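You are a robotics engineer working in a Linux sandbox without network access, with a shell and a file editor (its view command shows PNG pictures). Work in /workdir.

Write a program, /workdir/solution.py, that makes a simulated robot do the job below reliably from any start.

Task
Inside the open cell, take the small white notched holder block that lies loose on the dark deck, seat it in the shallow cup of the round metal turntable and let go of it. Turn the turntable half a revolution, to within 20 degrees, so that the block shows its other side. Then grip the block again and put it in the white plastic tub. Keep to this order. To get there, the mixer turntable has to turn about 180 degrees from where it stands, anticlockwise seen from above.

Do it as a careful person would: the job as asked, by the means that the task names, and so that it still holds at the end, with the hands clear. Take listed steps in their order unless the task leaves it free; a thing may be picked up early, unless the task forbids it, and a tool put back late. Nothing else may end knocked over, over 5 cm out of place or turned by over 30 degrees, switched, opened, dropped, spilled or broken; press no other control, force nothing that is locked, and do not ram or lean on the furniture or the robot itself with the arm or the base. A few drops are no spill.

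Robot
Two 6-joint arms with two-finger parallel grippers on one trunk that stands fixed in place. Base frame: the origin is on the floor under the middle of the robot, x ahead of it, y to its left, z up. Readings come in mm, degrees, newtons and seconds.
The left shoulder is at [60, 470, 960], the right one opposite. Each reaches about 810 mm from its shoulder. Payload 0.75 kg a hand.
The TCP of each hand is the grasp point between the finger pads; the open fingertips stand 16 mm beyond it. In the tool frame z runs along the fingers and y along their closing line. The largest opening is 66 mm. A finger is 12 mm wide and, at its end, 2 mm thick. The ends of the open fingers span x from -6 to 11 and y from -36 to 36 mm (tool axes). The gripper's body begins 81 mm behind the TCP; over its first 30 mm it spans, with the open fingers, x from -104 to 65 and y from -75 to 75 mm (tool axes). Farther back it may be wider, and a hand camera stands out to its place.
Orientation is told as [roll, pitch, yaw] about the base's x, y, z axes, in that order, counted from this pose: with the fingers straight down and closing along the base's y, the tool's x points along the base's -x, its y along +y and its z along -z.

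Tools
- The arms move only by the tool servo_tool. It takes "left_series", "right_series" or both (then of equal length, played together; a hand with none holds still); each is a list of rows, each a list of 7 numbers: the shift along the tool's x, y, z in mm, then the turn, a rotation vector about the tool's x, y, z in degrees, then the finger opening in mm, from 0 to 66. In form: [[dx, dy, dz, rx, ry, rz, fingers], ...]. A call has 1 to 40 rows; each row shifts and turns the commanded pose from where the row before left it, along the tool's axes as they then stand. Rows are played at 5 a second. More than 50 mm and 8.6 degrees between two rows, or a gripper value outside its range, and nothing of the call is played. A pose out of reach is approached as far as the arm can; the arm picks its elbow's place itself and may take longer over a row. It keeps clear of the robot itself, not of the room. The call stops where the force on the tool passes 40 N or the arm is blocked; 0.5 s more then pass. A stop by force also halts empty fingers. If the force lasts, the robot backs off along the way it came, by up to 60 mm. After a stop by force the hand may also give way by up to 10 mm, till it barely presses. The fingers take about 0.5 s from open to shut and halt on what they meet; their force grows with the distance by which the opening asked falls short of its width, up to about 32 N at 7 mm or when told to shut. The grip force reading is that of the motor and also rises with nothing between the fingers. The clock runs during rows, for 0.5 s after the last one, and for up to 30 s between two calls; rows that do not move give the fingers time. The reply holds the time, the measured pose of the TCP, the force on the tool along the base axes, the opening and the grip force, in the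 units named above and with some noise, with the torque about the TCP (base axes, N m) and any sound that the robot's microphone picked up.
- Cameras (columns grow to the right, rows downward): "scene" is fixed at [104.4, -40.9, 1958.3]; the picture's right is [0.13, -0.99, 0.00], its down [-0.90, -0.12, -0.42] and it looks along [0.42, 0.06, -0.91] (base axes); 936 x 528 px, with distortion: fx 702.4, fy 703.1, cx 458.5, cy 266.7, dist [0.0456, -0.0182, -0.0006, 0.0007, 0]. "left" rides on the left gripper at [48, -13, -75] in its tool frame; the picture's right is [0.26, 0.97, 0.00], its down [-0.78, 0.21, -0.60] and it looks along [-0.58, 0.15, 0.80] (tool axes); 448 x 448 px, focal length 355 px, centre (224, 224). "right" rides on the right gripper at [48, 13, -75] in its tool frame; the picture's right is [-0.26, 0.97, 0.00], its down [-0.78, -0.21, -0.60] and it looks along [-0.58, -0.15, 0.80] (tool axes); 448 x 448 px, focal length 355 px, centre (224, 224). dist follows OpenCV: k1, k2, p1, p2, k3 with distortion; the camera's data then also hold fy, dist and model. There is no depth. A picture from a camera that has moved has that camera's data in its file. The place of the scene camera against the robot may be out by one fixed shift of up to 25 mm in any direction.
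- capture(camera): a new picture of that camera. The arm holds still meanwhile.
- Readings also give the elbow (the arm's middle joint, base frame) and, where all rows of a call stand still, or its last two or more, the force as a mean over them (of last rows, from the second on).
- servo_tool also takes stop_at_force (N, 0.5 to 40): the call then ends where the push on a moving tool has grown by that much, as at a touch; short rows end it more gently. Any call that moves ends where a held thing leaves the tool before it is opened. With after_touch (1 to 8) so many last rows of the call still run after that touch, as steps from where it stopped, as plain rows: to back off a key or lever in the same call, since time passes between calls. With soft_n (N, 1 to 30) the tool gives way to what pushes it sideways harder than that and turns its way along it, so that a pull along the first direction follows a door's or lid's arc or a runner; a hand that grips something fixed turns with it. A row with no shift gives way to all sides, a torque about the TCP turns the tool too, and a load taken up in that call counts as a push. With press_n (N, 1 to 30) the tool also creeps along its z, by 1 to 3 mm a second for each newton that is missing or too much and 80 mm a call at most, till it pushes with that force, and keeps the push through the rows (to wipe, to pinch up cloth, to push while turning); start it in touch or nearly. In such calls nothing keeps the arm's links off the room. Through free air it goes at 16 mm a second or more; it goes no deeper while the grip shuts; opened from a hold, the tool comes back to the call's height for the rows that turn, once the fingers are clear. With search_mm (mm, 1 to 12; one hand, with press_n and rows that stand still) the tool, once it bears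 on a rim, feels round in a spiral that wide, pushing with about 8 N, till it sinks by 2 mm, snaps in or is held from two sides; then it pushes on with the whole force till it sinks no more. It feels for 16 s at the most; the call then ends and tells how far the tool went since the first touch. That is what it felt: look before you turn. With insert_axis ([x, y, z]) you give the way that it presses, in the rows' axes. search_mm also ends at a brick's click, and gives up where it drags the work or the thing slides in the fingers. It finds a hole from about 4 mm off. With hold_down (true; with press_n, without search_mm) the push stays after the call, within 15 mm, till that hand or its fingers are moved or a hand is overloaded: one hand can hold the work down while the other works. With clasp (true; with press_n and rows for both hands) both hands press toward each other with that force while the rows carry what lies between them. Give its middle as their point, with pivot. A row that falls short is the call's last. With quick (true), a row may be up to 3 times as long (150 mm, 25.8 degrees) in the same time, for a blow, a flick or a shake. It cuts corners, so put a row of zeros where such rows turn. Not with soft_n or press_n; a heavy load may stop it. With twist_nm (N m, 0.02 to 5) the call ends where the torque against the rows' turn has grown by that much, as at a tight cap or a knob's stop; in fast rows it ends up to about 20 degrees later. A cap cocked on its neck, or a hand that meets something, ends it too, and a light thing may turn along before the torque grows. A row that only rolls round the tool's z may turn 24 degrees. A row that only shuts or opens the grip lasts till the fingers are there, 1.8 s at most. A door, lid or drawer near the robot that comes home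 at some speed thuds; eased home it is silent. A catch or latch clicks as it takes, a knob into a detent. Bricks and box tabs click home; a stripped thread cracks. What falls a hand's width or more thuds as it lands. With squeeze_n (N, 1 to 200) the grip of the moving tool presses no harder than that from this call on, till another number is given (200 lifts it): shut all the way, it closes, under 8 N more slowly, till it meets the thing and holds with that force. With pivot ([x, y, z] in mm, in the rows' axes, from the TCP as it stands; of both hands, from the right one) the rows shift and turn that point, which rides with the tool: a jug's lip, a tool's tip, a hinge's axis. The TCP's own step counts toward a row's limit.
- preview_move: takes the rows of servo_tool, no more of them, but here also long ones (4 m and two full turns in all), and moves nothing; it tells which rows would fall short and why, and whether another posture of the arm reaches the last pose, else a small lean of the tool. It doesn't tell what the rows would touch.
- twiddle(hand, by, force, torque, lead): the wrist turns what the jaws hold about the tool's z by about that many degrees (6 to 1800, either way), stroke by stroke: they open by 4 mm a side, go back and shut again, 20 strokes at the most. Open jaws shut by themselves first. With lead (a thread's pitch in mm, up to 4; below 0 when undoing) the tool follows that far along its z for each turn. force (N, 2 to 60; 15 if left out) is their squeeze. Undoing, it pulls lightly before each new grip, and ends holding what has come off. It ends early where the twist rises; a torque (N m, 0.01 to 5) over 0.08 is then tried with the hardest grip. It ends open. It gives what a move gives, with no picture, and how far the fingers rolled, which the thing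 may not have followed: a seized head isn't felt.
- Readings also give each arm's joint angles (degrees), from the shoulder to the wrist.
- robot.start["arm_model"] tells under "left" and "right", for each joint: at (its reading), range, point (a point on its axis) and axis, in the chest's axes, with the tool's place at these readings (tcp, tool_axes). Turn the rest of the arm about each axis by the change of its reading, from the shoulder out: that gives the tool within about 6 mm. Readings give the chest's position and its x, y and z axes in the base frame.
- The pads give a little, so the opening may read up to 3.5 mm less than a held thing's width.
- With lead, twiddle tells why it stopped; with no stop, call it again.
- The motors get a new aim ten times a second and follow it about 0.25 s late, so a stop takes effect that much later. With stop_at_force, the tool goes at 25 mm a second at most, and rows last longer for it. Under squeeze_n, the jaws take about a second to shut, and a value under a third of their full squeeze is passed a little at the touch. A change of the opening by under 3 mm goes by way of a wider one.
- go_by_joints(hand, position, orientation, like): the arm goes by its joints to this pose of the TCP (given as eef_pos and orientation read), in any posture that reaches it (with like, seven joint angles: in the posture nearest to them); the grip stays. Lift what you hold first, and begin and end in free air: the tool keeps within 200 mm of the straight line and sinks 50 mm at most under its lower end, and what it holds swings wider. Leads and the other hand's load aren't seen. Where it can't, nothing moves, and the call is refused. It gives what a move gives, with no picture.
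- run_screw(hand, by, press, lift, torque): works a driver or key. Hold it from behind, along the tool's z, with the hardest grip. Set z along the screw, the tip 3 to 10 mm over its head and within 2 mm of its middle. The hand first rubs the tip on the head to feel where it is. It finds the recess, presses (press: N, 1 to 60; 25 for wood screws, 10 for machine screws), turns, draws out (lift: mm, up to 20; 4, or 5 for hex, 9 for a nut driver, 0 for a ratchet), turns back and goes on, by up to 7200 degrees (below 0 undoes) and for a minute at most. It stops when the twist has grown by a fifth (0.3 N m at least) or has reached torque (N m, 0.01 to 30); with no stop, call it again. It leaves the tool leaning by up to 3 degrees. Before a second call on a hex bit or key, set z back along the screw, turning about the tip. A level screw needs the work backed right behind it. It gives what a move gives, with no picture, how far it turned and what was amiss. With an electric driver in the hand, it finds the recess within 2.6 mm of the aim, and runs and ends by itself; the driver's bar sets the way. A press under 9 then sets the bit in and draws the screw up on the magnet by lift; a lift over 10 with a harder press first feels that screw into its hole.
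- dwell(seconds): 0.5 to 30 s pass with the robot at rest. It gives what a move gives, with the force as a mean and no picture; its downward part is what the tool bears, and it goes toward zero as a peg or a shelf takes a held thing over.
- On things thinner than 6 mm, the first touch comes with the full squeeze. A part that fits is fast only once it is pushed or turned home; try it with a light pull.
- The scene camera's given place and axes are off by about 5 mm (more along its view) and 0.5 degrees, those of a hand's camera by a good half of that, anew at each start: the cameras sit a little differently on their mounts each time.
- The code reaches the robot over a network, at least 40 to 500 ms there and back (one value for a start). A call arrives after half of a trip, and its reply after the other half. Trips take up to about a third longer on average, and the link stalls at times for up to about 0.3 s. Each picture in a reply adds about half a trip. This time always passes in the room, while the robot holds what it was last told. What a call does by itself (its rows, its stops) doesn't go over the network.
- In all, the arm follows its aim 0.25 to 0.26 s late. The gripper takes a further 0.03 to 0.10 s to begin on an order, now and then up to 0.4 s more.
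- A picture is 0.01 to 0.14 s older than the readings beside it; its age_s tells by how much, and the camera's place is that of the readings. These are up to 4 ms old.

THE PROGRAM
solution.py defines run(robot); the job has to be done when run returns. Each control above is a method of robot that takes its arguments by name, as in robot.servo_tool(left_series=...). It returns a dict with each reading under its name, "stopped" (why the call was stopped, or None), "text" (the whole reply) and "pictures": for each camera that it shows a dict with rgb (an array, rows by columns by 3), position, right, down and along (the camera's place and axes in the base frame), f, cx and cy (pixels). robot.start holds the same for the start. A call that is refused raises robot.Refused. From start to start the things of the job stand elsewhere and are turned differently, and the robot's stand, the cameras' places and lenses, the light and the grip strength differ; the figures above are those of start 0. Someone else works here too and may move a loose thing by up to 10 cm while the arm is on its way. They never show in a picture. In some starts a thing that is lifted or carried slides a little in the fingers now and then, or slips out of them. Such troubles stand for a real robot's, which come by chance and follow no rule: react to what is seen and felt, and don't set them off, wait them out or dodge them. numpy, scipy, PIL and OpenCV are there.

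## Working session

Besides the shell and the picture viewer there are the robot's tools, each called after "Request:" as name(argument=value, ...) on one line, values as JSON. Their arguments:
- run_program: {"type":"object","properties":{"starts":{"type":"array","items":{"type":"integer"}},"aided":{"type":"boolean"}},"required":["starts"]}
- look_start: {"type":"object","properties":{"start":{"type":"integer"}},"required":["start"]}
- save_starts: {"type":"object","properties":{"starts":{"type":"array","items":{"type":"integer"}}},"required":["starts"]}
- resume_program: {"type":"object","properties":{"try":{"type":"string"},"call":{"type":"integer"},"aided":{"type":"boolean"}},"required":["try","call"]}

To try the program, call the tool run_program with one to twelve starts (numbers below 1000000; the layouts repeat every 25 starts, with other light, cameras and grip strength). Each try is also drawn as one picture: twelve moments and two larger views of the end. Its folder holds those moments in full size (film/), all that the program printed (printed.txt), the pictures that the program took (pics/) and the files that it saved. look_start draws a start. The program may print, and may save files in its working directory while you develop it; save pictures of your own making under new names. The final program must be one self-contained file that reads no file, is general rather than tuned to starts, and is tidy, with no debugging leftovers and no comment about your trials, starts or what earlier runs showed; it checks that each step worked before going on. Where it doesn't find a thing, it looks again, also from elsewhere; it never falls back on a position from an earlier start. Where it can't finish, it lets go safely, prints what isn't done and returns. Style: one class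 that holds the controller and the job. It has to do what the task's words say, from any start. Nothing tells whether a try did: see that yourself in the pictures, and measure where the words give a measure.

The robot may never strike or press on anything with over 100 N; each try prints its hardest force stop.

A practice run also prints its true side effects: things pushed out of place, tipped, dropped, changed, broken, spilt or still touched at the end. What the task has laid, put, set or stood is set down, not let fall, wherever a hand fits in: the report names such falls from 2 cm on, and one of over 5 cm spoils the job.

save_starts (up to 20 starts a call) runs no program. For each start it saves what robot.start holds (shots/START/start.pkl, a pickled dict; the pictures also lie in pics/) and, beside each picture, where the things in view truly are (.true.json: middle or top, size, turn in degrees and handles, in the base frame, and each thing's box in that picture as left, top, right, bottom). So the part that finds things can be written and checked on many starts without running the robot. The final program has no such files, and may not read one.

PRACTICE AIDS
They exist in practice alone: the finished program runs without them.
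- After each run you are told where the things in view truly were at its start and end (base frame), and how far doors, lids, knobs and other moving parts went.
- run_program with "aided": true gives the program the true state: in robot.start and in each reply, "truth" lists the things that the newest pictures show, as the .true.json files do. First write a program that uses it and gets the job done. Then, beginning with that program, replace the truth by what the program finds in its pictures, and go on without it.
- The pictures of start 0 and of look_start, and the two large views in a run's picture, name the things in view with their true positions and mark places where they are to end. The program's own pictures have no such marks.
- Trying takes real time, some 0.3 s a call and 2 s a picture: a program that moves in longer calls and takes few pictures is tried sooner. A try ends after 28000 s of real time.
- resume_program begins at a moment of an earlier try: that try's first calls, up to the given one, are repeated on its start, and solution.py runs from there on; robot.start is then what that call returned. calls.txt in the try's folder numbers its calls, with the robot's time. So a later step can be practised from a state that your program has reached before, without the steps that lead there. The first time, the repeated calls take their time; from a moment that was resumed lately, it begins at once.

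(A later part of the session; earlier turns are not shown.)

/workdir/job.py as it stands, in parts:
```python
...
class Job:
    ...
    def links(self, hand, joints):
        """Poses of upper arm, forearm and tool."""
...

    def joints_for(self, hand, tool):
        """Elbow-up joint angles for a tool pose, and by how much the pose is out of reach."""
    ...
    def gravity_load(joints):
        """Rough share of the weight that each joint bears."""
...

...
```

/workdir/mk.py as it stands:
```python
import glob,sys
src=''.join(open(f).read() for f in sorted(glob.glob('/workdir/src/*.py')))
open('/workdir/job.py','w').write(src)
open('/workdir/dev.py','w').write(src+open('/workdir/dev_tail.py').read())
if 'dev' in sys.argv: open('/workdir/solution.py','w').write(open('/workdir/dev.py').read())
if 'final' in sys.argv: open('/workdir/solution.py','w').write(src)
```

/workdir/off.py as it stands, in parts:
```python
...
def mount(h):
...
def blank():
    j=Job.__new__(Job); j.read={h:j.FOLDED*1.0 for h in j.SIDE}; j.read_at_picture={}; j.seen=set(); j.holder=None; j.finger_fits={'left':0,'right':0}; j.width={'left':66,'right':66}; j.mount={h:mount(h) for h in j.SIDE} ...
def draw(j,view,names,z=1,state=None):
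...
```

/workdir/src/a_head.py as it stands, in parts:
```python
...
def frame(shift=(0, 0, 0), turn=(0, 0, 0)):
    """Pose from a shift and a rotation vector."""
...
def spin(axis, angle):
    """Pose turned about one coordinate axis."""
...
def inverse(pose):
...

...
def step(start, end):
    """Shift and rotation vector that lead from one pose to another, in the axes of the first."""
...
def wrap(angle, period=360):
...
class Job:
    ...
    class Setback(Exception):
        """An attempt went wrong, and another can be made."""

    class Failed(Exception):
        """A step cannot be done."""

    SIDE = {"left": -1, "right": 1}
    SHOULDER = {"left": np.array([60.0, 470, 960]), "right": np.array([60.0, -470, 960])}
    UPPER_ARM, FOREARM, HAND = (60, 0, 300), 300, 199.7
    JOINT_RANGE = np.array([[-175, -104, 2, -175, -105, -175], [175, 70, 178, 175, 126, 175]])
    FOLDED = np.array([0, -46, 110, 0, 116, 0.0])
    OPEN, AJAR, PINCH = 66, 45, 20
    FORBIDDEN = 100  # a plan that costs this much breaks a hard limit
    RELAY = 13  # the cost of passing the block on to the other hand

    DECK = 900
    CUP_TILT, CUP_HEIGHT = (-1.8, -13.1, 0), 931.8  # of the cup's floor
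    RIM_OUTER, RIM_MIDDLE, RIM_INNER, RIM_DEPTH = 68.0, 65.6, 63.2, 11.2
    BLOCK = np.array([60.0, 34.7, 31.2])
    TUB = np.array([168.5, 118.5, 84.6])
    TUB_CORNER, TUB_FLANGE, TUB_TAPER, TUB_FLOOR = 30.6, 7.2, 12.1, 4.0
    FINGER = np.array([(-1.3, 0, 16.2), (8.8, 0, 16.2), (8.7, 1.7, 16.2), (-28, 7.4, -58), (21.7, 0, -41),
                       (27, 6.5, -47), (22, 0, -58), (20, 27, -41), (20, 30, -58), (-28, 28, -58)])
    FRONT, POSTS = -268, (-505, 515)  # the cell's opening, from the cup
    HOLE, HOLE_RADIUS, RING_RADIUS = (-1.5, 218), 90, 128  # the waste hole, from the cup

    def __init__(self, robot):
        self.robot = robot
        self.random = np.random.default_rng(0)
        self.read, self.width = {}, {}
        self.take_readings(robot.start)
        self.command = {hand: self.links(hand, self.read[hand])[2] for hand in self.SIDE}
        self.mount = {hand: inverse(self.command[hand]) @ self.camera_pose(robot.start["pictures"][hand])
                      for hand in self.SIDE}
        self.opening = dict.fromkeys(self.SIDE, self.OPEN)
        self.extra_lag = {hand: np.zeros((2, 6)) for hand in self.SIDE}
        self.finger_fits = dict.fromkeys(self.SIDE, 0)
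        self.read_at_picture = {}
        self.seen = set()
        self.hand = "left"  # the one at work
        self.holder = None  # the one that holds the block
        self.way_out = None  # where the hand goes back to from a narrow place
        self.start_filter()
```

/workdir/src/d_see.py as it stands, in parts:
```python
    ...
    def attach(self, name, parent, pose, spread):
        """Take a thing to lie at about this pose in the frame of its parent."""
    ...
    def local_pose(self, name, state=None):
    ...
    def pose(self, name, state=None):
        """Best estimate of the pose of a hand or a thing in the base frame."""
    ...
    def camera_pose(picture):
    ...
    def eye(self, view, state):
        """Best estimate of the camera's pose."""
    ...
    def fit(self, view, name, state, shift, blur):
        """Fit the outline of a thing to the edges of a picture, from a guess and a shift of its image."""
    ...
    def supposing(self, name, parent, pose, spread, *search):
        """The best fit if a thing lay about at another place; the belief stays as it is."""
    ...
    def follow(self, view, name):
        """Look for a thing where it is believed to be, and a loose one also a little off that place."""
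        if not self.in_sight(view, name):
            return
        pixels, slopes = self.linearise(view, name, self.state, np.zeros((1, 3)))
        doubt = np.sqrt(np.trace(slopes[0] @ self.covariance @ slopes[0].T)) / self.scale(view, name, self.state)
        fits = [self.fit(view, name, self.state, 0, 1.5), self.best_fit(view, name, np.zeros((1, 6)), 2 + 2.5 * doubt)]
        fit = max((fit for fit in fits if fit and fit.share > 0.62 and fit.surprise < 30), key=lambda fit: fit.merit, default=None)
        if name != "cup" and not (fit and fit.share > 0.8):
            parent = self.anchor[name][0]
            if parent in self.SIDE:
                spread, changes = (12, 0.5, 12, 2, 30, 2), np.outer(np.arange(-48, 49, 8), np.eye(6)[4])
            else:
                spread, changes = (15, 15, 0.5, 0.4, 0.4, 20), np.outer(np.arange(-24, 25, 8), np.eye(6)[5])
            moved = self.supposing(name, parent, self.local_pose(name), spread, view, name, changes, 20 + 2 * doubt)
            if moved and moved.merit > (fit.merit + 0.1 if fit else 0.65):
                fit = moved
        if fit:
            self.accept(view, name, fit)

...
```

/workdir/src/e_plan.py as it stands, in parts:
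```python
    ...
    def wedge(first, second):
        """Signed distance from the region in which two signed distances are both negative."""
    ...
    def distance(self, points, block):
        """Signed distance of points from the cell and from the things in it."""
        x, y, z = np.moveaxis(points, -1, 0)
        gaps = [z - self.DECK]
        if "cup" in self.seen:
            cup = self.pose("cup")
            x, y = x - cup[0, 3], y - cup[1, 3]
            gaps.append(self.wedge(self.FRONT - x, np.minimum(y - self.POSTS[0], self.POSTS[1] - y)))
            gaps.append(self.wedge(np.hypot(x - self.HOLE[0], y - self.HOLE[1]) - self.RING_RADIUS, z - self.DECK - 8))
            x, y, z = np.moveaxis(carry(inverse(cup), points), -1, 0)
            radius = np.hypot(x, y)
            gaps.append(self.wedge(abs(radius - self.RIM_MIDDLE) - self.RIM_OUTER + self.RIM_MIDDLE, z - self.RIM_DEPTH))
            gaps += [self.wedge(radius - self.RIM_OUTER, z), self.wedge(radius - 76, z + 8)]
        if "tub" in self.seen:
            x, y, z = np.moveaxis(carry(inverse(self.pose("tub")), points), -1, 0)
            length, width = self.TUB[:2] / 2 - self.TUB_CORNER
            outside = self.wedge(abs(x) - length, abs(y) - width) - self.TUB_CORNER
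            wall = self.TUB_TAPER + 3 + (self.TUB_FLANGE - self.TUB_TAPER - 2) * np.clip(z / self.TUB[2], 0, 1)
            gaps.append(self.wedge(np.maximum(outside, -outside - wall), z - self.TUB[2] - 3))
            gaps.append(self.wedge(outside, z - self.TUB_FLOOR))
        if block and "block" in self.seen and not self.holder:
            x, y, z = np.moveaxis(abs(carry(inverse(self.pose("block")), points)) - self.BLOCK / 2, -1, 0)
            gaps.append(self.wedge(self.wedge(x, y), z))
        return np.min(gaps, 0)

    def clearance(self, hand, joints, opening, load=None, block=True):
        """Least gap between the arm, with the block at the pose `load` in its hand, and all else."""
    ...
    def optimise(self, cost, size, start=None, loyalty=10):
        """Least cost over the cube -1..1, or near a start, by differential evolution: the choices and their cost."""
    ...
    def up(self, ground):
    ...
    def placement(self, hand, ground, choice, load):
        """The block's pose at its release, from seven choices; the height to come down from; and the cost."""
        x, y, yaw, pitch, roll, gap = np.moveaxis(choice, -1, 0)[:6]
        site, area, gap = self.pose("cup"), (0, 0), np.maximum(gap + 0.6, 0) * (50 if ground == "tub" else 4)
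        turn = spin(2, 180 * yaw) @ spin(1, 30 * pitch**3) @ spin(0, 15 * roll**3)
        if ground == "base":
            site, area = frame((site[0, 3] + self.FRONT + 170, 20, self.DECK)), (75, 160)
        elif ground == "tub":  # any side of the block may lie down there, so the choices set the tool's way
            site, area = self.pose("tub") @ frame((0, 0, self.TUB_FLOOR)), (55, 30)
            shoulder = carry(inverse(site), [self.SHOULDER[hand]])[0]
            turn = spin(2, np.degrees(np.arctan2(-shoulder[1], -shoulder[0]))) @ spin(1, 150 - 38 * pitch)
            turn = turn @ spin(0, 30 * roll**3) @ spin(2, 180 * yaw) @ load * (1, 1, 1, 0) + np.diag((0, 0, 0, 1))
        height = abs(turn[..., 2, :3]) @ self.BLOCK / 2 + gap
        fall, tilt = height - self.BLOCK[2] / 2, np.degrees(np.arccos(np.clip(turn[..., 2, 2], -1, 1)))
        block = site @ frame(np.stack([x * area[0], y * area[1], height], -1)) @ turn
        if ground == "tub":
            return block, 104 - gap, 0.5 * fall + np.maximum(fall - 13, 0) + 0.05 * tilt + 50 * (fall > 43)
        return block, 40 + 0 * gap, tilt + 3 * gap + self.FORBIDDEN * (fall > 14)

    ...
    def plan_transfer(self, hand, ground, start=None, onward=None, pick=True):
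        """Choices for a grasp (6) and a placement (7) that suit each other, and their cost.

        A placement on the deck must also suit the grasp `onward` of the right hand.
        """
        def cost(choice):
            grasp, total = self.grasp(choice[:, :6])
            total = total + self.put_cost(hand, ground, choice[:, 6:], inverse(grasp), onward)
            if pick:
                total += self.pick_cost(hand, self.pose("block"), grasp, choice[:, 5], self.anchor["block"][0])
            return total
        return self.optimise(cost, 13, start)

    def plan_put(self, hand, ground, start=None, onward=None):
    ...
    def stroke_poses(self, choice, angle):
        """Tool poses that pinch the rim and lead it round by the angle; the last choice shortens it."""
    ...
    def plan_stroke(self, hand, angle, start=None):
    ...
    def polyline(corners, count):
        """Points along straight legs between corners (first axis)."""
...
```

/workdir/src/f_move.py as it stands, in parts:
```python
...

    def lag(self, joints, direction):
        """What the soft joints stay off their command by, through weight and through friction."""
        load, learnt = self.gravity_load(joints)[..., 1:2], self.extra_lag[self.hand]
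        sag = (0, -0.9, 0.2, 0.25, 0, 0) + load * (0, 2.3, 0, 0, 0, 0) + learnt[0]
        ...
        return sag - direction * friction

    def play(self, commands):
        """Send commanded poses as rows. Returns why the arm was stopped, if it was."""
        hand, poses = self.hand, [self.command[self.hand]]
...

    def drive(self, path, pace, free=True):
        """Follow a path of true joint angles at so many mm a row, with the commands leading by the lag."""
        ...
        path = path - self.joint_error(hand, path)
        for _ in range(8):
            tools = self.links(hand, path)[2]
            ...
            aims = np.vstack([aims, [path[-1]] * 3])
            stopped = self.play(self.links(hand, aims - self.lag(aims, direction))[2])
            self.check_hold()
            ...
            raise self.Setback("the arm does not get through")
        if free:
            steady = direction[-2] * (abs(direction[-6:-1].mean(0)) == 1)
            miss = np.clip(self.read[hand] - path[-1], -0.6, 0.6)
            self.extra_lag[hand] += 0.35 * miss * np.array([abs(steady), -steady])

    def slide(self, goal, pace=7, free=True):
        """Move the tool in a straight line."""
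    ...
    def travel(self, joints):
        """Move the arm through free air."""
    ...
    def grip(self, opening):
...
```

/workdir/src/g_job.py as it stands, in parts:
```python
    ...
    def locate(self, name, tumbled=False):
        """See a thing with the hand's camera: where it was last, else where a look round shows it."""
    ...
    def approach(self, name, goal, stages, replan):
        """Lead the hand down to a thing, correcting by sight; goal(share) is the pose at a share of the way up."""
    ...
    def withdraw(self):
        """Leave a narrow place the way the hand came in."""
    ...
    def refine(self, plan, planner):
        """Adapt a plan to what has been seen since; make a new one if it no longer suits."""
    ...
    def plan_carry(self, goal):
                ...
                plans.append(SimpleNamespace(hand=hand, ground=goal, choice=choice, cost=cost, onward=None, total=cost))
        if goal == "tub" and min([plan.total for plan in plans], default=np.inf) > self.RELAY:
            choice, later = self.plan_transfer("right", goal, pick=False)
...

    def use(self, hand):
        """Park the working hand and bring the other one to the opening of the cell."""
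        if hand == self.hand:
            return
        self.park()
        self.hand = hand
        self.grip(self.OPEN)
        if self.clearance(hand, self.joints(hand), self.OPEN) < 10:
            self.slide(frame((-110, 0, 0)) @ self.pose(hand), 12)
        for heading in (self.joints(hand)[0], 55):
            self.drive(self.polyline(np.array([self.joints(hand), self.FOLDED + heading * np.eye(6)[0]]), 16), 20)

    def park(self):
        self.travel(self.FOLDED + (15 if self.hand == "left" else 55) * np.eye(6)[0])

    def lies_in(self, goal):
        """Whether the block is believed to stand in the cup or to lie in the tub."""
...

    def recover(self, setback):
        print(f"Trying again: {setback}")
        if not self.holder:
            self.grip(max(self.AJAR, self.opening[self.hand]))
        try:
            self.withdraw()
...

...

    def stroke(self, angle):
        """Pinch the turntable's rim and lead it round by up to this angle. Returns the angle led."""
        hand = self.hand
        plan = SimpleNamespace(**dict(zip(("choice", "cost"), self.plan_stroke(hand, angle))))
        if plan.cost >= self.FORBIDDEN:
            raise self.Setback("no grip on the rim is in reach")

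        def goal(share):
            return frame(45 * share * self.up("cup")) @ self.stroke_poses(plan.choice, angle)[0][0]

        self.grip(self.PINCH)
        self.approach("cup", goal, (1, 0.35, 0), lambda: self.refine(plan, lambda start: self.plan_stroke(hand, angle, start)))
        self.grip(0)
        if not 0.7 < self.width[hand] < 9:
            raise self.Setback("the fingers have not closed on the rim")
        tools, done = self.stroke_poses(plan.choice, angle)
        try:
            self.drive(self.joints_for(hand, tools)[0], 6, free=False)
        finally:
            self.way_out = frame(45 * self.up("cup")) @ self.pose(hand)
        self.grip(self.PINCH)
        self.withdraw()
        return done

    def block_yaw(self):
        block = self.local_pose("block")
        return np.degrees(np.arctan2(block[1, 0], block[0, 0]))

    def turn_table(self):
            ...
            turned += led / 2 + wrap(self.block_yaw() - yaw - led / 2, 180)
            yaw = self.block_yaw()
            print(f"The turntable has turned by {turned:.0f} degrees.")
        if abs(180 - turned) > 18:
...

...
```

```bash
cd /workdir && cat > ed.py <<'EOF'
class Ed:
    def __init__(s,f): s.f='/workdir/src/'+f; s.s=open(s.f).read()
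    def rep(s,a,b,n=1):
        assert s.s.count(a)==n,(a,s.s.count(a)); s.s=s.s.replace(a,b); return s
    def cut(s,a,b,new):
        i=s.s.index(a); k=s.s.index(b,i+1) if b else len(s.s); s.s=s.s[:i]+new+s.s[k:]; return s
    def save(s): open(s.f,'w').write(s.s)
EOF
python3 - <<'EOF'
from ed import Ed
e=Ed('a_head.py')
e.rep('''    FOLDED = np.array([0, -46, 110, 0, 116, 0.0])
''','''    PARKED = {"left": np.array([15.0, -20, 90, 0, 110, 0]), "right": np.array([55.0, -46, 110, 0, 116, 0])}
''').rep('''    FRONT, POSTS = -268, (-505, 515)  # the cell's opening, from the cup
''','''    FRONT, POSTS = -268, (-505, 450)  # the cell's opening, from the cup
    DOOR_SLOPE = 0.17  # the open door leads away from the left post
''').rep('''        self.command = {hand: self.links(hand, self.read[hand])[2] for hand in self.SIDE}
        self.mount = {hand: inverse(self.command[hand]) @ self.camera_pose(robot.start["pictures"][hand])
                      for hand in self.SIDE}
        self.opening = dict.fromkeys(self.SIDE, self.OPEN)
        self.extra_lag = {hand: np.zeros((2, 6)) for hand in self.SIDE}
''','''        self.extra_lag = {hand: np.zeros((2, 6)) for hand in self.SIDE}
        self.command, self.mount = {}, {}
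        for hand, joints in self.read.items():
            self.command[hand] = self.links(hand, joints - self.lag(hand, joints, 0))[2]
            self.mount[hand] = inverse(self.links(hand, joints)[2]) @ self.camera_pose(robot.start["pictures"][hand])
        self.opening = dict.fromkeys(self.SIDE, self.OPEN)
''').save()
e=Ed('f_move.py')
e.cut('    def lag(','    def play(','''    def lag(self, hand, joints, direction):
        """What the soft joints stay off their command by, through weight and through friction."""
        load, learnt = self.gravity_load(joints)[..., 1:2], self.extra_lag[hand]
        sag = (0, -0.1, 0.4, 0, 0, 0) + load * (0, 2, 0, 0, 0, 0) + learnt[0]
        friction = (0.07, 0.55, 0.35, 0.2, 0.3, 0.25) + abs(load) * (0, 0.85, 0, 0, 0, 0) + learnt[1]
        return sag - direction * friction

''').rep('self.lag(aims, direction)','self.lag(hand, aims, direction)').rep('for _ in range(8):','for _ in range(15):').rep('        if free:\n','        if free and path[-1, 1] > -10:\n').rep('0.35 * miss','0.25 * miss').save()
e=Ed('e_plan.py')
e.rep('''            gaps.append(self.wedge(self.FRONT - x, np.minimum(y - self.POSTS[0], self.POSTS[1] - y)))
''','''            gaps.append(self.wedge(self.FRONT - x, y - self.POSTS[0]))
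            gaps.append(self.POSTS[1] - y + self.DOOR_SLOPE * np.maximum(self.FRONT - x, 0))
''').rep('''        return self.optimise(cost, 13, start)
''','''        if start is not None or ground == "cup":
            return self.optimise(cost, 13, start)
        return min((self.optimise(cost, 13) for _ in range(3)), key=lambda result: result[1])
''').rep('''        fall, tilt = height - self.BLOCK[2] / 2, np.degrees(np.arccos(np.clip(turn[..., 2, 2], -1, 1)))
''','''        tilt = np.degrees(np.arccos(np.clip(turn[..., 2, 2], -1, 1)))
        fall = height - self.BLOCK[2] / 2 - np.interp(abs(turn[..., 2, 0]), (0.93, 0.98), (0, 10))
''').rep("+ 0.05 * tilt + 50","+ 0.12 * tilt + 50").save()
e=Ed('d_see.py')
e.cut('        if name != "cup" and not (fit','            if moved and moved.merit','''        if name == "block" and self.holder and not (fit and fit.share > 0.8):
            turns = np.outer(np.arange(-48, 49, 8), np.eye(6)[4])
            moved = self.supposing(name, self.holder, self.local_pose(name), (12, 0.5, 12, 2, 30, 2), view, name, turns, 20)
''').rep('and a loose one also a little off that place."""','and the held block also where it may have slid to."""').save()
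e=Ed('g_job.py')
e.cut('    def use(','    def lies_in(','''    def use(self, hand):
        """Park the working hand and take the other one to work."""
        if hand != self.hand:
            self.park()
            self.hand = hand
        if hand == "right" and self.joints(hand)[0] < 20:  # back off the shut door, fold, and swing to the opening
            if self.clearance(hand, self.joints(hand), self.OPEN) < 10:
                self.slide(frame((-110, 0, 0)) @ self.pose(hand), 12)
            folded = np.append(self.joints(hand)[0], self.PARKED[hand][1:])
            self.drive(self.polyline(np.array([self.joints(hand), folded, self.PARKED[hand]]), 16), 20)

    def park(self):
        self.travel(self.PARKED[self.hand])

''')
e.cut('    def stroke(','    def block_yaw','''    def stroke(self, angle):
        """Pinch the turntable's rim and lead it round by up to this angle."""
        hand = self.hand
        choice, cost = self.plan_stroke(hand, angle)
        if cost >= self.FORBIDDEN:
            raise self.Setback("no grip on the rim is in reach")
        plan = SimpleNamespace(choice=choice, cost=cost)

        def goal(share):
            return frame(45 * share * self.up("cup")) @ self.stroke_poses(plan.choice, angle)[0][0]

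        self.grip(self.PINCH)
        self.approach("cup", goal, (1, 0.35, 0), lambda: self.refine(plan, lambda start: self.plan_stroke(hand, angle, start)))
        self.grip(0)
        before = self.pose(hand)
        try:
            if not 0.7 < self.width[hand] < 11:
                raise self.Setback("the fingers have not closed on the rim")
            self.drive(self.joints_for(hand, self.stroke_poses(plan.choice, angle)[0])[0], 6, free=False)
        finally:
            led = before[:3, :3] @ step(before, self.pose(hand))[3:] @ self.up("cup")
            self.led += led
            self.attach("block", "cup", spin(2, led) @ self.local_pose("block"), (4, 4, 0.5, 0.4, 0.4, 10))
            self.way_out = frame(45 * self.up("cup")) @ self.pose(hand)
            self.grip(self.PINCH)
        self.withdraw()

''')
e.cut('            led = 0\n','            yaw = self.block_yaw()\n            print','''            self.led = 0
            try:
                self.stroke(rest / np.ceil(abs(rest) / 100))
            except self.Setback as setback:
                self.recover(setback)
            self.grip(self.OPEN)
            self.locate("block")
            turned += self.led / 2 + wrap(self.block_yaw() - yaw - self.led / 2, 180)
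''')
e.rep('''        if not self.holder:
            self.grip(max(self.AJAR, self.opening[self.hand]))
''','''        if not self.holder and self.opening[self.hand] == 0:
            self.grip(self.AJAR)
''').rep('''        if goal == "tub" and min(''','''        if goal == "tub" and not (self.hand == "right" and min([plan.total for plan in plans], default=np.inf) < self.FORBIDDEN) and min(''')
e.save()
EOF
sed -i 's/j.FOLDED\*1.0/j.PARKED[h]/' off.py; python3 mk.py dev
```

```text
(no output)
```

Request:
run_program(starts=[2,4,5,6,7,9,10,11,12,14])

```text
start 2: the program ran to its end; ended at 407 s after 109 calls; force stops 0; side effects: none; picture: runs/009_start2/film.png
truly, at the start (base frame, mm): large syringe holder middle [437.0, 194.0, 916.0], turned 55.0 degrees; mixer cup top [592.0, 184.0, 936.0], turned -90.0 degrees; mixer turntable middle [593.0, 184.0, 934.0], turned to -0.0 degrees (shut 0.0, open 360.0); plastic tub middle [570.0, -161.0, 944.0], turned 161.0 degrees; folded wipe middle [512.0, -659.0, 1087.0], its own corners [[474.0, -609.0, 1085.0], [472.0, -611.0, 1086.0], [472.0, -613.0, 1086.0], [475.0, -611.0, 1087.0]], 27% lying open; loading door lock middle [379.0, -353.0, 1294.0], turned to 90.0 degrees (shut 0.0, open 90.0); loading door middle [364.0, -836.0, 1422.0], turned to 0.0 degrees (shut 0.0, open 100.0); loading door handle middle [347.0, -352.0, 1370.0], turned to 0.0 degrees (shut 0.0, open 90.0)
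truly, at the end (base frame, mm): large syringe holder middle [557.0, -153.0, 933.0], turned 173.0 degrees; mixer cup top [592.0, 184.0, 936.0], turned 86.0 degrees; mixer turntable middle [593.0, 184.0, 934.0], turned to 175.7 degrees (shut 0.0, open 360.0); plastic tub middle [570.0, -161.0, 944.0], turned 161.0 degrees; loading door lock middle [379.0, -353.0, 1294.0], turned to 90.0 degrees (shut 0.0, open 90.0); loading door handle middle [347.0, -352.0, 1370.0], turned to 0.0 degrees (shut 0.0, open 90.0)
truly, parts that move: mixer turntable turns from 0 (shut) to 360 (open) degrees: -0 at the start, -0.9 to 175.7 on the way, 175.7 at the end; loading door lock turns from 0 (shut) to 90 (open) degrees: 90 at the start, 90 to 90 on the way, 90 at the end; loading door turns from 0 (shut) to 100 (open) degrees: 0 at the start, 0 to 0 on the way, 0 at the end; loading door handle turns from 0 (shut) to 90 (open) degrees: 0 at the start, 0 to 0 on the way, 0 at the end
The turntable has turned by 87 degrees.
The turntable has turned by 174 degrees.
Done.
t=407 calls=110 cpu=142

start 4: the program ran to its end; ended at 454 s after 128 calls; force stops 0; side effects: none; picture: runs/009_start4/film.png
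truly, at the start (base frame, mm): large syringe holder middle [376.0, 222.0, 916.0], turned -6.0 degrees; mixer cup top [542.0, 134.0, 936.0], turned -90.0 degrees; mixer turntable middle [543.0, 134.0, 934.0], turned to -0.0 degrees (shut 0.0, open 360.0); plastic tub middle [511.0, -25.0, 944.0], turned 20.0 degrees; folded wipe middle [462.0, -709.0, 1087.0], its own corners [[424.0, -659.0, 1085.0], [422.0, -661.0, 1086.0], [422.0, -663.0, 1086.0], [425.0, -661.0, 1087.0]], 27% lying open; loading door lock middle [329.0, -403.0, 1294.0], turned to 90.0 degrees (shut 0.0, open 90.0); loading door handle middle [297.0, -402.0, 1370.0], turned to 0.0 degrees (shut 0.0, open 90.0); loading door middle [314.0, -886.0, 1422.0], turned to 0.0 degrees (shut 0.0, open 100.0)
truly, at the end (base frame, mm): large syringe holder middle [500.0, -41.0, 933.0], turned 114.0 degrees; mixer cup top [542.0, 134.0, 936.0], turned 88.0 degrees; mixer turntable middle [543.0, 134.0, 934.0], turned to 178.2 degrees (shut 0.0, open 360.0); plastic tub middle [511.0, -25.0, 944.0], turned 20.0 degrees; folded wipe middle [462.0, -709.0, 1087.0], its own corners [[424.0, -659.0, 1085.0], [422.0, -661.0, 1086.0], [422.0, -663.0, 1086.0], [425.0, -661.0, 1087.0]], 27% lying open; loading door lock middle [329.0, -403.0, 1294.0], turned to 90.0 degrees (shut 0.0, open 90.0); loading door handle middle [297.0, -402.0, 1370.0], turned to 0.0 degrees (shut 0.0, open 90.0); loading door middle [314.0, -886.0, 1422.0], turned to 0.0 degrees (shut 0.0, open 100.0)
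truly, parts that move: mixer turntable turns from 0 (shut) to 360 (open) degrees: -0 at the start, -1.2 to 178.2 on the way, 178.2 at the end; loading door lock turns from 0 (shut) to 90 (open) degrees: 90 at the start, 90 to 90 on the way, 90 at the end; loading door handle turns from 0 (shut) to 90 (open) degrees: 0 at the start, 0 to 0 on the way, 0 at the end; loading door turns from 0 (shut) to 100 (open) degrees: 0 at the start, 0 to 0 on the way, 0 at the end
The turntable has turned by 86 degrees.
The turntable has turned by 178 degrees.
Trying again: the block has slipped out of the fingers
Trying again: the block has slipped out of the fingers
Done.
t=454 calls=129 cpu=313

start 5: the program ran to its end; ended at 328 s after 94 calls; force stops 0; side effects: none; picture: runs/009_start5/film.png
truly, at the start (base frame, mm): large syringe holder middle [488.0, 234.0, 916.0], turned 173.0 degrees; mixer cup top [592.0, 184.0, 936.0], turned -90.0 degrees; mixer turntable middle [593.0, 184.0, 934.0], turned to -0.0 degrees (shut 0.0, open 360.0); plastic tub middle [456.0, -25.0, 944.0], turned 58.0 degrees; folded wipe middle [512.0, -659.0, 1087.0], its own corners [[474.0, -609.0, 1085.0], [472.0, -611.0, 1086.0], [472.0, -613.0, 1086.0], [475.0, -611.0, 1087.0]], 27% lying open; loading door lock middle [379.0, -353.0, 1294.0], turned to 90.0 degrees (shut 0.0, open 90.0); loading door middle [364.0, -836.0, 1422.0], turned to 0.0 degrees (shut 0.0, open 100.0); loading door handle middle [347.0, -352.0, 1370.0], turned to 0.0 degrees (shut 0.0, open 90.0)
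truly, at the end (base frame, mm): large syringe holder middle [474.0, -15.0, 920.0], turned 144.0 degrees; mixer cup top [592.0, 184.0, 936.0], turned 87.0 degrees; mixer turntable middle [593.0, 184.0, 934.0], turned to 177.6 degrees (shut 0.0, open 360.0); plastic tub middle [456.0, -25.0, 944.0], turned 58.0 degrees; folded wipe middle [512.0, -659.0, 1087.0], its own corners [[474.0, -609.0, 1085.0], [472.0, -611.0, 1086.0], [472.0, -613.0, 1086.0], [475.0, -611.0, 1087.0]], 27% lying open; loading door lock middle [379.0, -353.0, 1294.0], turned to 90.0 degrees (shut 0.0, open 90.0); loading door middle [364.0, -836.0, 1422.0], turned to 0.0 degrees (shut 0.0, open 100.0); loading door handle middle [347.0, -352.0, 1370.0], turned to 0.0 degrees (shut 0.0, open 90.0)
truly, parts that move: mixer turntable turns from 0 (shut) to 360 (open) degrees: -0 at the start, -0 to 177.7 on the way, 177.6 at the end; loading door lock turns from 0 (shut) to 90 (open) degrees: 90 at the start, 90 to 90 on the way, 90 at the end; loading door turns from 0 (shut) to 100 (open) degrees: 0 at the start, 0 to 0 on the way, 0 at the end; loading door handle turns from 0 (shut) to 90 (open) degrees: 0 at the start, 0 to 0 on the way, 0 at the end
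The turntable has turned by 90 degrees.
The turntable has turned by 175 degrees.
Trying again: the block is not where it was
Done.
t=328 calls=95 cpu=115

start 6: the program ran to its end; ended at 404 s after 111 calls; force stops 0; side effects: none; picture: runs/009_start6/film.png
truly, at the start (base frame, mm): large syringe holder middle [463.0, 197.0, 916.0], turned -108.0 degrees; mixer cup top [592.0, 184.0, 936.0], turned -90.0 degrees; mixer turntable middle [593.0, 184.0, 934.0], turned to -0.0 degrees (shut 0.0, open 360.0); plastic tub middle [462.0, -63.0, 944.0], turned 92.0 degrees; folded wipe middle [512.0, -659.0, 1087.0], its own corners [[474.0, -609.0, 1085.0], [472.0, -611.0, 1086.0], [472.0, -613.0, 1086.0], [475.0, -611.0, 1087.0]], 27% lying open; loading door lock middle [379.0, -353.0, 1294.0], turned to 90.0 degrees (shut 0.0, open 90.0); loading door middle [364.0, -836.0, 1422.0], turned to 0.0 degrees (shut 0.0, open 100.0); loading door handle middle [347.0, -352.0, 1370.0], turned to 0.0 degrees (shut 0.0, open 90.0)
truly, at the end (base frame, mm): large syringe holder middle [464.0, -47.0, 920.0], turned -156.0 degrees; mixer cup top [592.0, 184.0, 936.0], turned 91.0 degrees; mixer turntable middle [593.0, 184.0, 934.0], turned to 180.9 degrees (shut 0.0, open 360.0); plastic tub middle [462.0, -63.0, 944.0], turned 92.0 degrees; loading door lock middle [379.0, -353.0, 1294.0], turned to 90.0 degrees (shut 0.0, open 90.0); loading door handle middle [347.0, -352.0, 1370.0], turned to 0.0 degrees (shut 0.0, open 90.0); left hatch lock middle [98.0, 733.0, 1150.0], turned to 0.0 degrees (shut 0.0, open 90.0)
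truly, parts that move: mixer turntable turns from 0 (shut) to 360 (open) degrees: -0 at the start, -0 to 181 on the way, 180.9 at the end; loading door lock turns from 0 (shut) to 90 (open) degrees: 90 at the start, 90 to 90 on the way, 90 at the end; loading door turns from 0 (shut) to 100 (open) degrees: 0 at the start, 0 to 0 on the way, 0 at the end; loading door handle turns from 0 (shut) to 90 (open) degrees: 0 at the start, 0 to 0 on the way, 0 at the end; left hatch lock turns from 0 (shut) to 90 (open) degrees: 0 at the start, 0 to 0 on the way, 0 at the end
The turntable has turned by 92 degrees.
The turntable has turned by 181 degrees.
Done.
t=404 calls=112 cpu=146

start 7: the program ran to its end; ended at 406 s after 109 calls; force stops 0; side effects: none; picture: runs/009_start7/film.png
truly, at the start (base frame, mm): large syringe holder middle [444.0, 159.0, 916.0], turned 41.0 degrees; mixer cup top [542.0, 134.0, 936.0], turned -90.0 degrees; mixer turntable middle [543.0, 134.0, 934.0], turned to -0.0 degrees (shut 0.0, open 360.0); plastic tub middle [497.0, -81.0, 944.0], turned -146.0 degrees; folded wipe middle [462.0, -709.0, 1087.0], its own corners [[424.0, -659.0, 1085.0], [422.0, -661.0, 1086.0], [422.0, -663.0, 1086.0], [425.0, -661.0, 1087.0]], 27% lying open; loading door middle [314.0, -886.0, 1422.0], turned to 0.0 degrees (shut 0.0, open 100.0)
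truly, at the end (base frame, mm): large syringe holder middle [515.0, -66.0, 920.0], turned 133.0 degrees; mixer cup top [542.0, 134.0, 936.0], turned 89.0 degrees; mixer turntable middle [543.0, 134.0, 934.0], turned to 178.9 degrees (shut 0.0, open 360.0); plastic tub middle [500.0, -79.0, 944.0], turned -146.0 degrees
truly, parts that move: mixer turntable turns from 0 (shut) to 360 (open) degrees: -0 at the start, -0.2 to 178.9 on the way, 178.9 at the end; loading door turns from 0 (shut) to 100 (open) degrees: 0 at the start, 0 to 0 on the way, 0 at the end
The turntable has turned by 90 degrees.
The turntable has turned by 179 degrees.
Done.
t=406 calls=110 cpu=127

start 9: the program ran to its end; ended at 388 s after 114 calls; force stops 0; side effects: none; picture: runs/009_start9/film.png
truly, at the start (base frame, mm): large syringe holder middle [414.0, 172.0, 916.0], turned -63.0 degrees; mixer cup top [592.0, 134.0, 936.0], turned -90.0 degrees; mixer turntable middle [593.0, 134.0, 934.0], turned to -0.0 degrees (shut 0.0, open 360.0); plastic tub middle [484.0, -105.0, 944.0], turned 63.0 degrees; folded wipe middle [512.0, -709.0, 1087.0], its own corners [[474.0, -659.0, 1085.0], [472.0, -661.0, 1086.0], [472.0, -663.0, 1086.0], [475.0, -661.0, 1087.0]], 27% lying open; loading door lock middle [379.0, -403.0, 1294.0], turned to 90.0 degrees (shut 0.0, open 90.0); loading door handle middle [347.0, -402.0, 1370.0], turned to 0.0 degrees (shut 0.0, open 90.0); loading door middle [364.0, -886.0, 1422.0], turned to 0.0 degrees (shut 0.0, open 100.0)
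truly, at the end (base frame, mm): large syringe holder middle [493.0, -102.0, 920.0], turned 159.0 degrees; mixer cup top [592.0, 134.0, 936.0], turned 89.0 degrees; mixer turntable middle [593.0, 134.0, 934.0], turned to 179.6 degrees (shut 0.0, open 360.0); plastic tub middle [484.0, -105.0, 944.0], turned 63.0 degrees; loading door lock middle [379.0, -403.0, 1294.0], turned to 90.0 degrees (shut 0.0, open 90.0); loading door handle middle [347.0, -402.0, 1370.0], turned to 0.0 degrees (shut 0.0, open 90.0)
truly, parts that move: mixer turntable turns from 0 (shut) to 360 (open) degrees: -0 at the start, -0.6 to 179.6 on the way, 179.6 at the end; loading door lock turns from 0 (shut) to 90 (open) degrees: 90 at the start, 90 to 90 on the way, 90 at the end; loading door handle turns from 0 (shut) to 90 (open) degrees: 0 at the start, 0 to 0 on the way, 0 at the end; loading door turns from 0 (shut) to 100 (open) degrees: 0 at the start, 0 to 0 on the way, 0 at the end
Trying again: the block is not where it was
The turntable has turned by 89 degrees.
The turntable has turned by 179 degrees.
Done.
t=388 calls=115 cpu=154

start 10: the program ran to its end; ended at 370 s after 109 calls; force stops 0; side effects: none; picture: runs/009_start10/film.png
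truly, at the start (base frame, mm): large syringe holder middle [521.0, 201.0, 916.0], turned -32.0 degrees; mixer cup top [642.0, 134.0, 936.0], turned -90.0 degrees; mixer turntable middle [643.0, 134.0, 934.0], turned to -0.0 degrees (shut 0.0, open 360.0); plastic tub middle [662.0, -231.0, 944.0], turned -12.0 degrees; loading door lock middle [429.0, -403.0, 1294.0], turned to 90.0 degrees (shut 0.0, open 90.0); folded wipe middle [562.0, -709.0, 1087.0], its own corners [[524.0, -659.0, 1085.0], [522.0, -661.0, 1086.0], [522.0, -663.0, 1086.0], [525.0, -661.0, 1087.0]], 27% lying open; loading door middle [414.0, -886.0, 1422.0], turned to 0.0 degrees (shut 0.0, open 100.0)
truly, at the end (base frame, mm): large syringe holder middle [644.0, -222.0, 933.0], turned 8.0 degrees; mixer cup top [642.0, 134.0, 936.0], turned 91.0 degrees; mixer turntable middle [643.0, 134.0, 934.0], turned to 181.7 degrees (shut 0.0, open 360.0); plastic tub middle [662.0, -231.0, 944.0], turned -12.0 degrees; loading door lock middle [429.0, -403.0, 1294.0], turned to 90.0 degrees (shut 0.0, open 90.0)
truly, parts that move: mixer turntable turns from 0 (shut) to 360 (open) degrees: -0 at the start, -0 to 181.7 on the way, 181.7 at the end; loading door lock turns from 0 (shut) to 90 (open) degrees: 90 at the start, 90 to 90 on the way, 90 at the end; loading door turns from 0 (shut) to 100 (open) degrees: 0 at the start, 0 to 0 on the way, 0 at the end
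The turntable has turned by 91 degrees.
The turntable has turned by 181 degrees.
Done.
t=370 calls=110 cpu=116

start 11: the program ran to its end; ended at 410 s after 109 calls; force stops 0; side effects: none; picture: runs/009_start11/film.png
truly, at the start (base frame, mm): large syringe holder middle [458.0, 409.0, 916.0], turned 29.0 degrees; mixer cup top [592.0, 184.0, 936.0], turned -90.0 degrees; mixer turntable middle [593.0, 184.0, 934.0], turned to -0.0 degrees (shut 0.0, open 360.0); plastic tub middle [551.0, -111.0, 944.0], turned -117.0 degrees; folded wipe middle [512.0, -659.0, 1087.0], its own corners [[474.0, -609.0, 1085.0], [472.0, -611.0, 1086.0], [472.0, -613.0, 1086.0], [475.0, -611.0, 1087.0]], 27% lying open; loading door lock middle [379.0, -353.0, 1294.0], turned to 90.0 degrees (shut 0.0, open 90.0); loading door middle [364.0, -836.0, 1422.0], turned to 0.0 degrees (shut 0.0, open 100.0); loading door handle middle [347.0, -352.0, 1370.0], turned to 0.0 degrees (shut 0.0, open 90.0)
truly, at the end (base frame, mm): large syringe holder middle [420.0, 133.0, 916.0], turned 81.0 degrees; mixer cup top [592.0, 184.0, 936.0], turned 90.0 degrees; mixer turntable middle [593.0, 184.0, 934.0], turned to 180.1 degrees (shut 0.0, open 360.0); plastic tub middle [551.0, -111.0, 944.0], turned -117.0 degrees; loading door lock middle [379.0, -353.0, 1294.0], turned to 90.0 degrees (shut 0.0, open 90.0); loading door handle middle [347.0, -352.0, 1370.0], turned to 0.0 degrees (shut 0.0, open 90.0)
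truly, parts that move: mixer turntable turns from 0 (shut) to 360 (open) degrees: -0 at the start, -1.7 to 180.4 on the way, 180.1 at the end; loading door lock turns from 0 (shut) to 90 (open) degrees: 90 at the start, 90 to 90 on the way, 90 at the end; loading door turns from 0 (shut) to 100 (open) degrees: 0 at the start, 0 to 0 on the way, 0 at the end; loading door handle turns from 0 (shut) to 90 (open) degrees: 0 at the start, 0 to 0 on the way, 0 at the end
The turntable has turned by 85 degrees.
The turntable has turned by 178 degrees.
Traceback (most recent call last):
  File "solution.py", line 1208, in run
    try: job.run()
         ~~~~~~~^^
  File "solution.py", line 1153, in run
    self.deliver("tub")
    ~~~~~~~~~~~~^^^^^^^
  File "solution.py", line 1179, in g
    t0 = time.process_time(); r = f(*a, **k)
                                  ~^^^^^^^^^
  File "solution.py", line 1085, in deliver
    self.locate(goal)
    ~~~~~~~~~~~^^^^^^
  File "solution.py", line 1179, in g
    t0 = time.process_time(); r = f(*a, **k)
                                  ~^^^^^^^^^
  File "solution.py", line 921, in locate
    raise self.Failed(f"the {name} was not found")
<run_path>.Job.Failed: the tub was not found

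t=406 calls=110 cpu=212

start 12: the program ran to its end; ended at 438 s after 119 calls; force stops 0; side effects: none; picture: runs/009_start12/film.png
truly, at the start (base frame, mm): large syringe holder middle [484.0, 87.0, 916.0], turned 24.0 degrees; mixer cup top [592.0, 84.0, 936.0], turned -90.0 degrees; mixer turntable middle [593.0, 84.0, 934.0], turned to -0.0 degrees (shut 0.0, open 360.0); plastic tub middle [655.0, -58.0, 944.0], turned 98.0 degrees; loading door lock middle [379.0, -453.0, 1294.0], turned to 90.0 degrees (shut 0.0, open 90.0); loading door handle middle [347.0, -452.0, 1370.0], turned to 0.0 degrees (shut 0.0, open 90.0); folded wipe middle [512.0, -759.0, 1087.0], its own corners [[474.0, -709.0, 1085.0], [472.0, -711.0, 1086.0], [472.0, -713.0, 1086.0], [475.0, -711.0, 1087.0]], 27% lying open; loading door middle [364.0, -936.0, 1422.0], turned to 0.0 degrees (shut 0.0, open 100.0)
truly, at the end (base frame, mm): large syringe holder middle [651.0, -49.0, 933.0], turned 32.0 degrees; mixer cup top [592.0, 84.0, 936.0], turned 93.0 degrees; mixer turntable middle [593.0, 84.0, 934.0], turned to 183.7 degrees (shut 0.0, open 360.0); plastic tub middle [655.0, -58.0, 944.0], turned 98.0 degrees; loading door lock middle [379.0, -453.0, 1294.0], turned to 90.0 degrees (shut 0.0, open 90.0); loading door handle middle [347.0, -452.0, 1370.0], turned to 0.0 degrees (shut 0.0, open 90.0)
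truly, parts that move: mixer turntable turns from 0 (shut) to 360 (open) degrees: -0 at the start, -0 to 183.7 on the way, 183.7 at the end; loading door lock turns from 0 (shut) to 90 (open) degrees: 90 at the start, 90 to 90 on the way, 90 at the end; loading door handle turns from 0 (shut) to 90 (open) degrees: 0 at the start, 0 to 0 on the way, 0 at the end; loading door turns from 0 (shut) to 100 (open) degrees: 0 at the start, 0 to 0 on the way, 0 at the end
The turntable has turned by 92 degrees.
The turntable has turned by 184 degrees.
Trying again: the block is not where it was
Done.
t=438 calls=120 cpu=204

start 14: the program ran to its end; ended at 373 s after 107 calls; force stops 0; side effects: none; picture: runs/009_start14/film.png
truly, at the start (base frame, mm): large syringe holder middle [456.0, 357.0, 916.0], turned 126.0 degrees; mixer cup top [592.0, 134.0, 936.0], turned -90.0 degrees; mixer turntable middle [593.0, 134.0, 934.0], turned to -0.0 degrees (shut 0.0, open 360.0); plastic tub middle [501.0, -185.0, 944.0], turned -105.0 degrees; folded wipe middle [512.0, -709.0, 1087.0], its own corners [[474.0, -659.0, 1085.0], [472.0, -661.0, 1086.0], [472.0, -663.0, 1086.0], [475.0, -661.0, 1087.0]], 27% lying open; loading door lock middle [379.0, -403.0, 1294.0], turned to 90.0 degrees (shut 0.0, open 90.0); loading door handle middle [347.0, -402.0, 1370.0], turned to 0.0 degrees (shut 0.0, open 90.0); loading door middle [364.0, -886.0, 1422.0], turned to 0.0 degrees (shut 0.0, open 100.0)
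truly, at the end (base frame, mm): large syringe holder middle [504.0, -186.0, 920.0], turned -13.0 degrees; mixer cup top [592.0, 134.0, 936.0], turned 86.0 degrees; mixer turntable middle [593.0, 134.0, 934.0], turned to 176.1 degrees (shut 0.0, open 360.0); plastic tub middle [501.0, -185.0, 944.0], turned -105.0 degrees; loading door lock middle [379.0, -403.0, 1294.0], turned to 90.0 degrees (shut 0.0, open 90.0); loading door handle middle [347.0, -402.0, 1370.0], turned to 0.0 degrees (shut 0.0, open 90.0)
truly, parts that move: mixer turntable turns from 0 (shut) to 360 (open) degrees: -0 at the start, -0 to 176.2 on the way, 176.1 at the end; loading door lock turns from 0 (shut) to 90 (open) degrees: 90 at the start, 90 to 90 on the way, 90 at the end; loading door handle turns from 0 (shut) to 90 (open) degrees: 0 at the start, 0 to 0 on the way, 0 at the end; loading door turns from 0 (shut) to 100 (open) degrees: 0 at the start, 0 to 0 on the way, 0 at the end
The turntable has turned by 92 degrees.
The turntable has turned by 176 degrees.
Done.
t=372 calls=108 cpu=129
```

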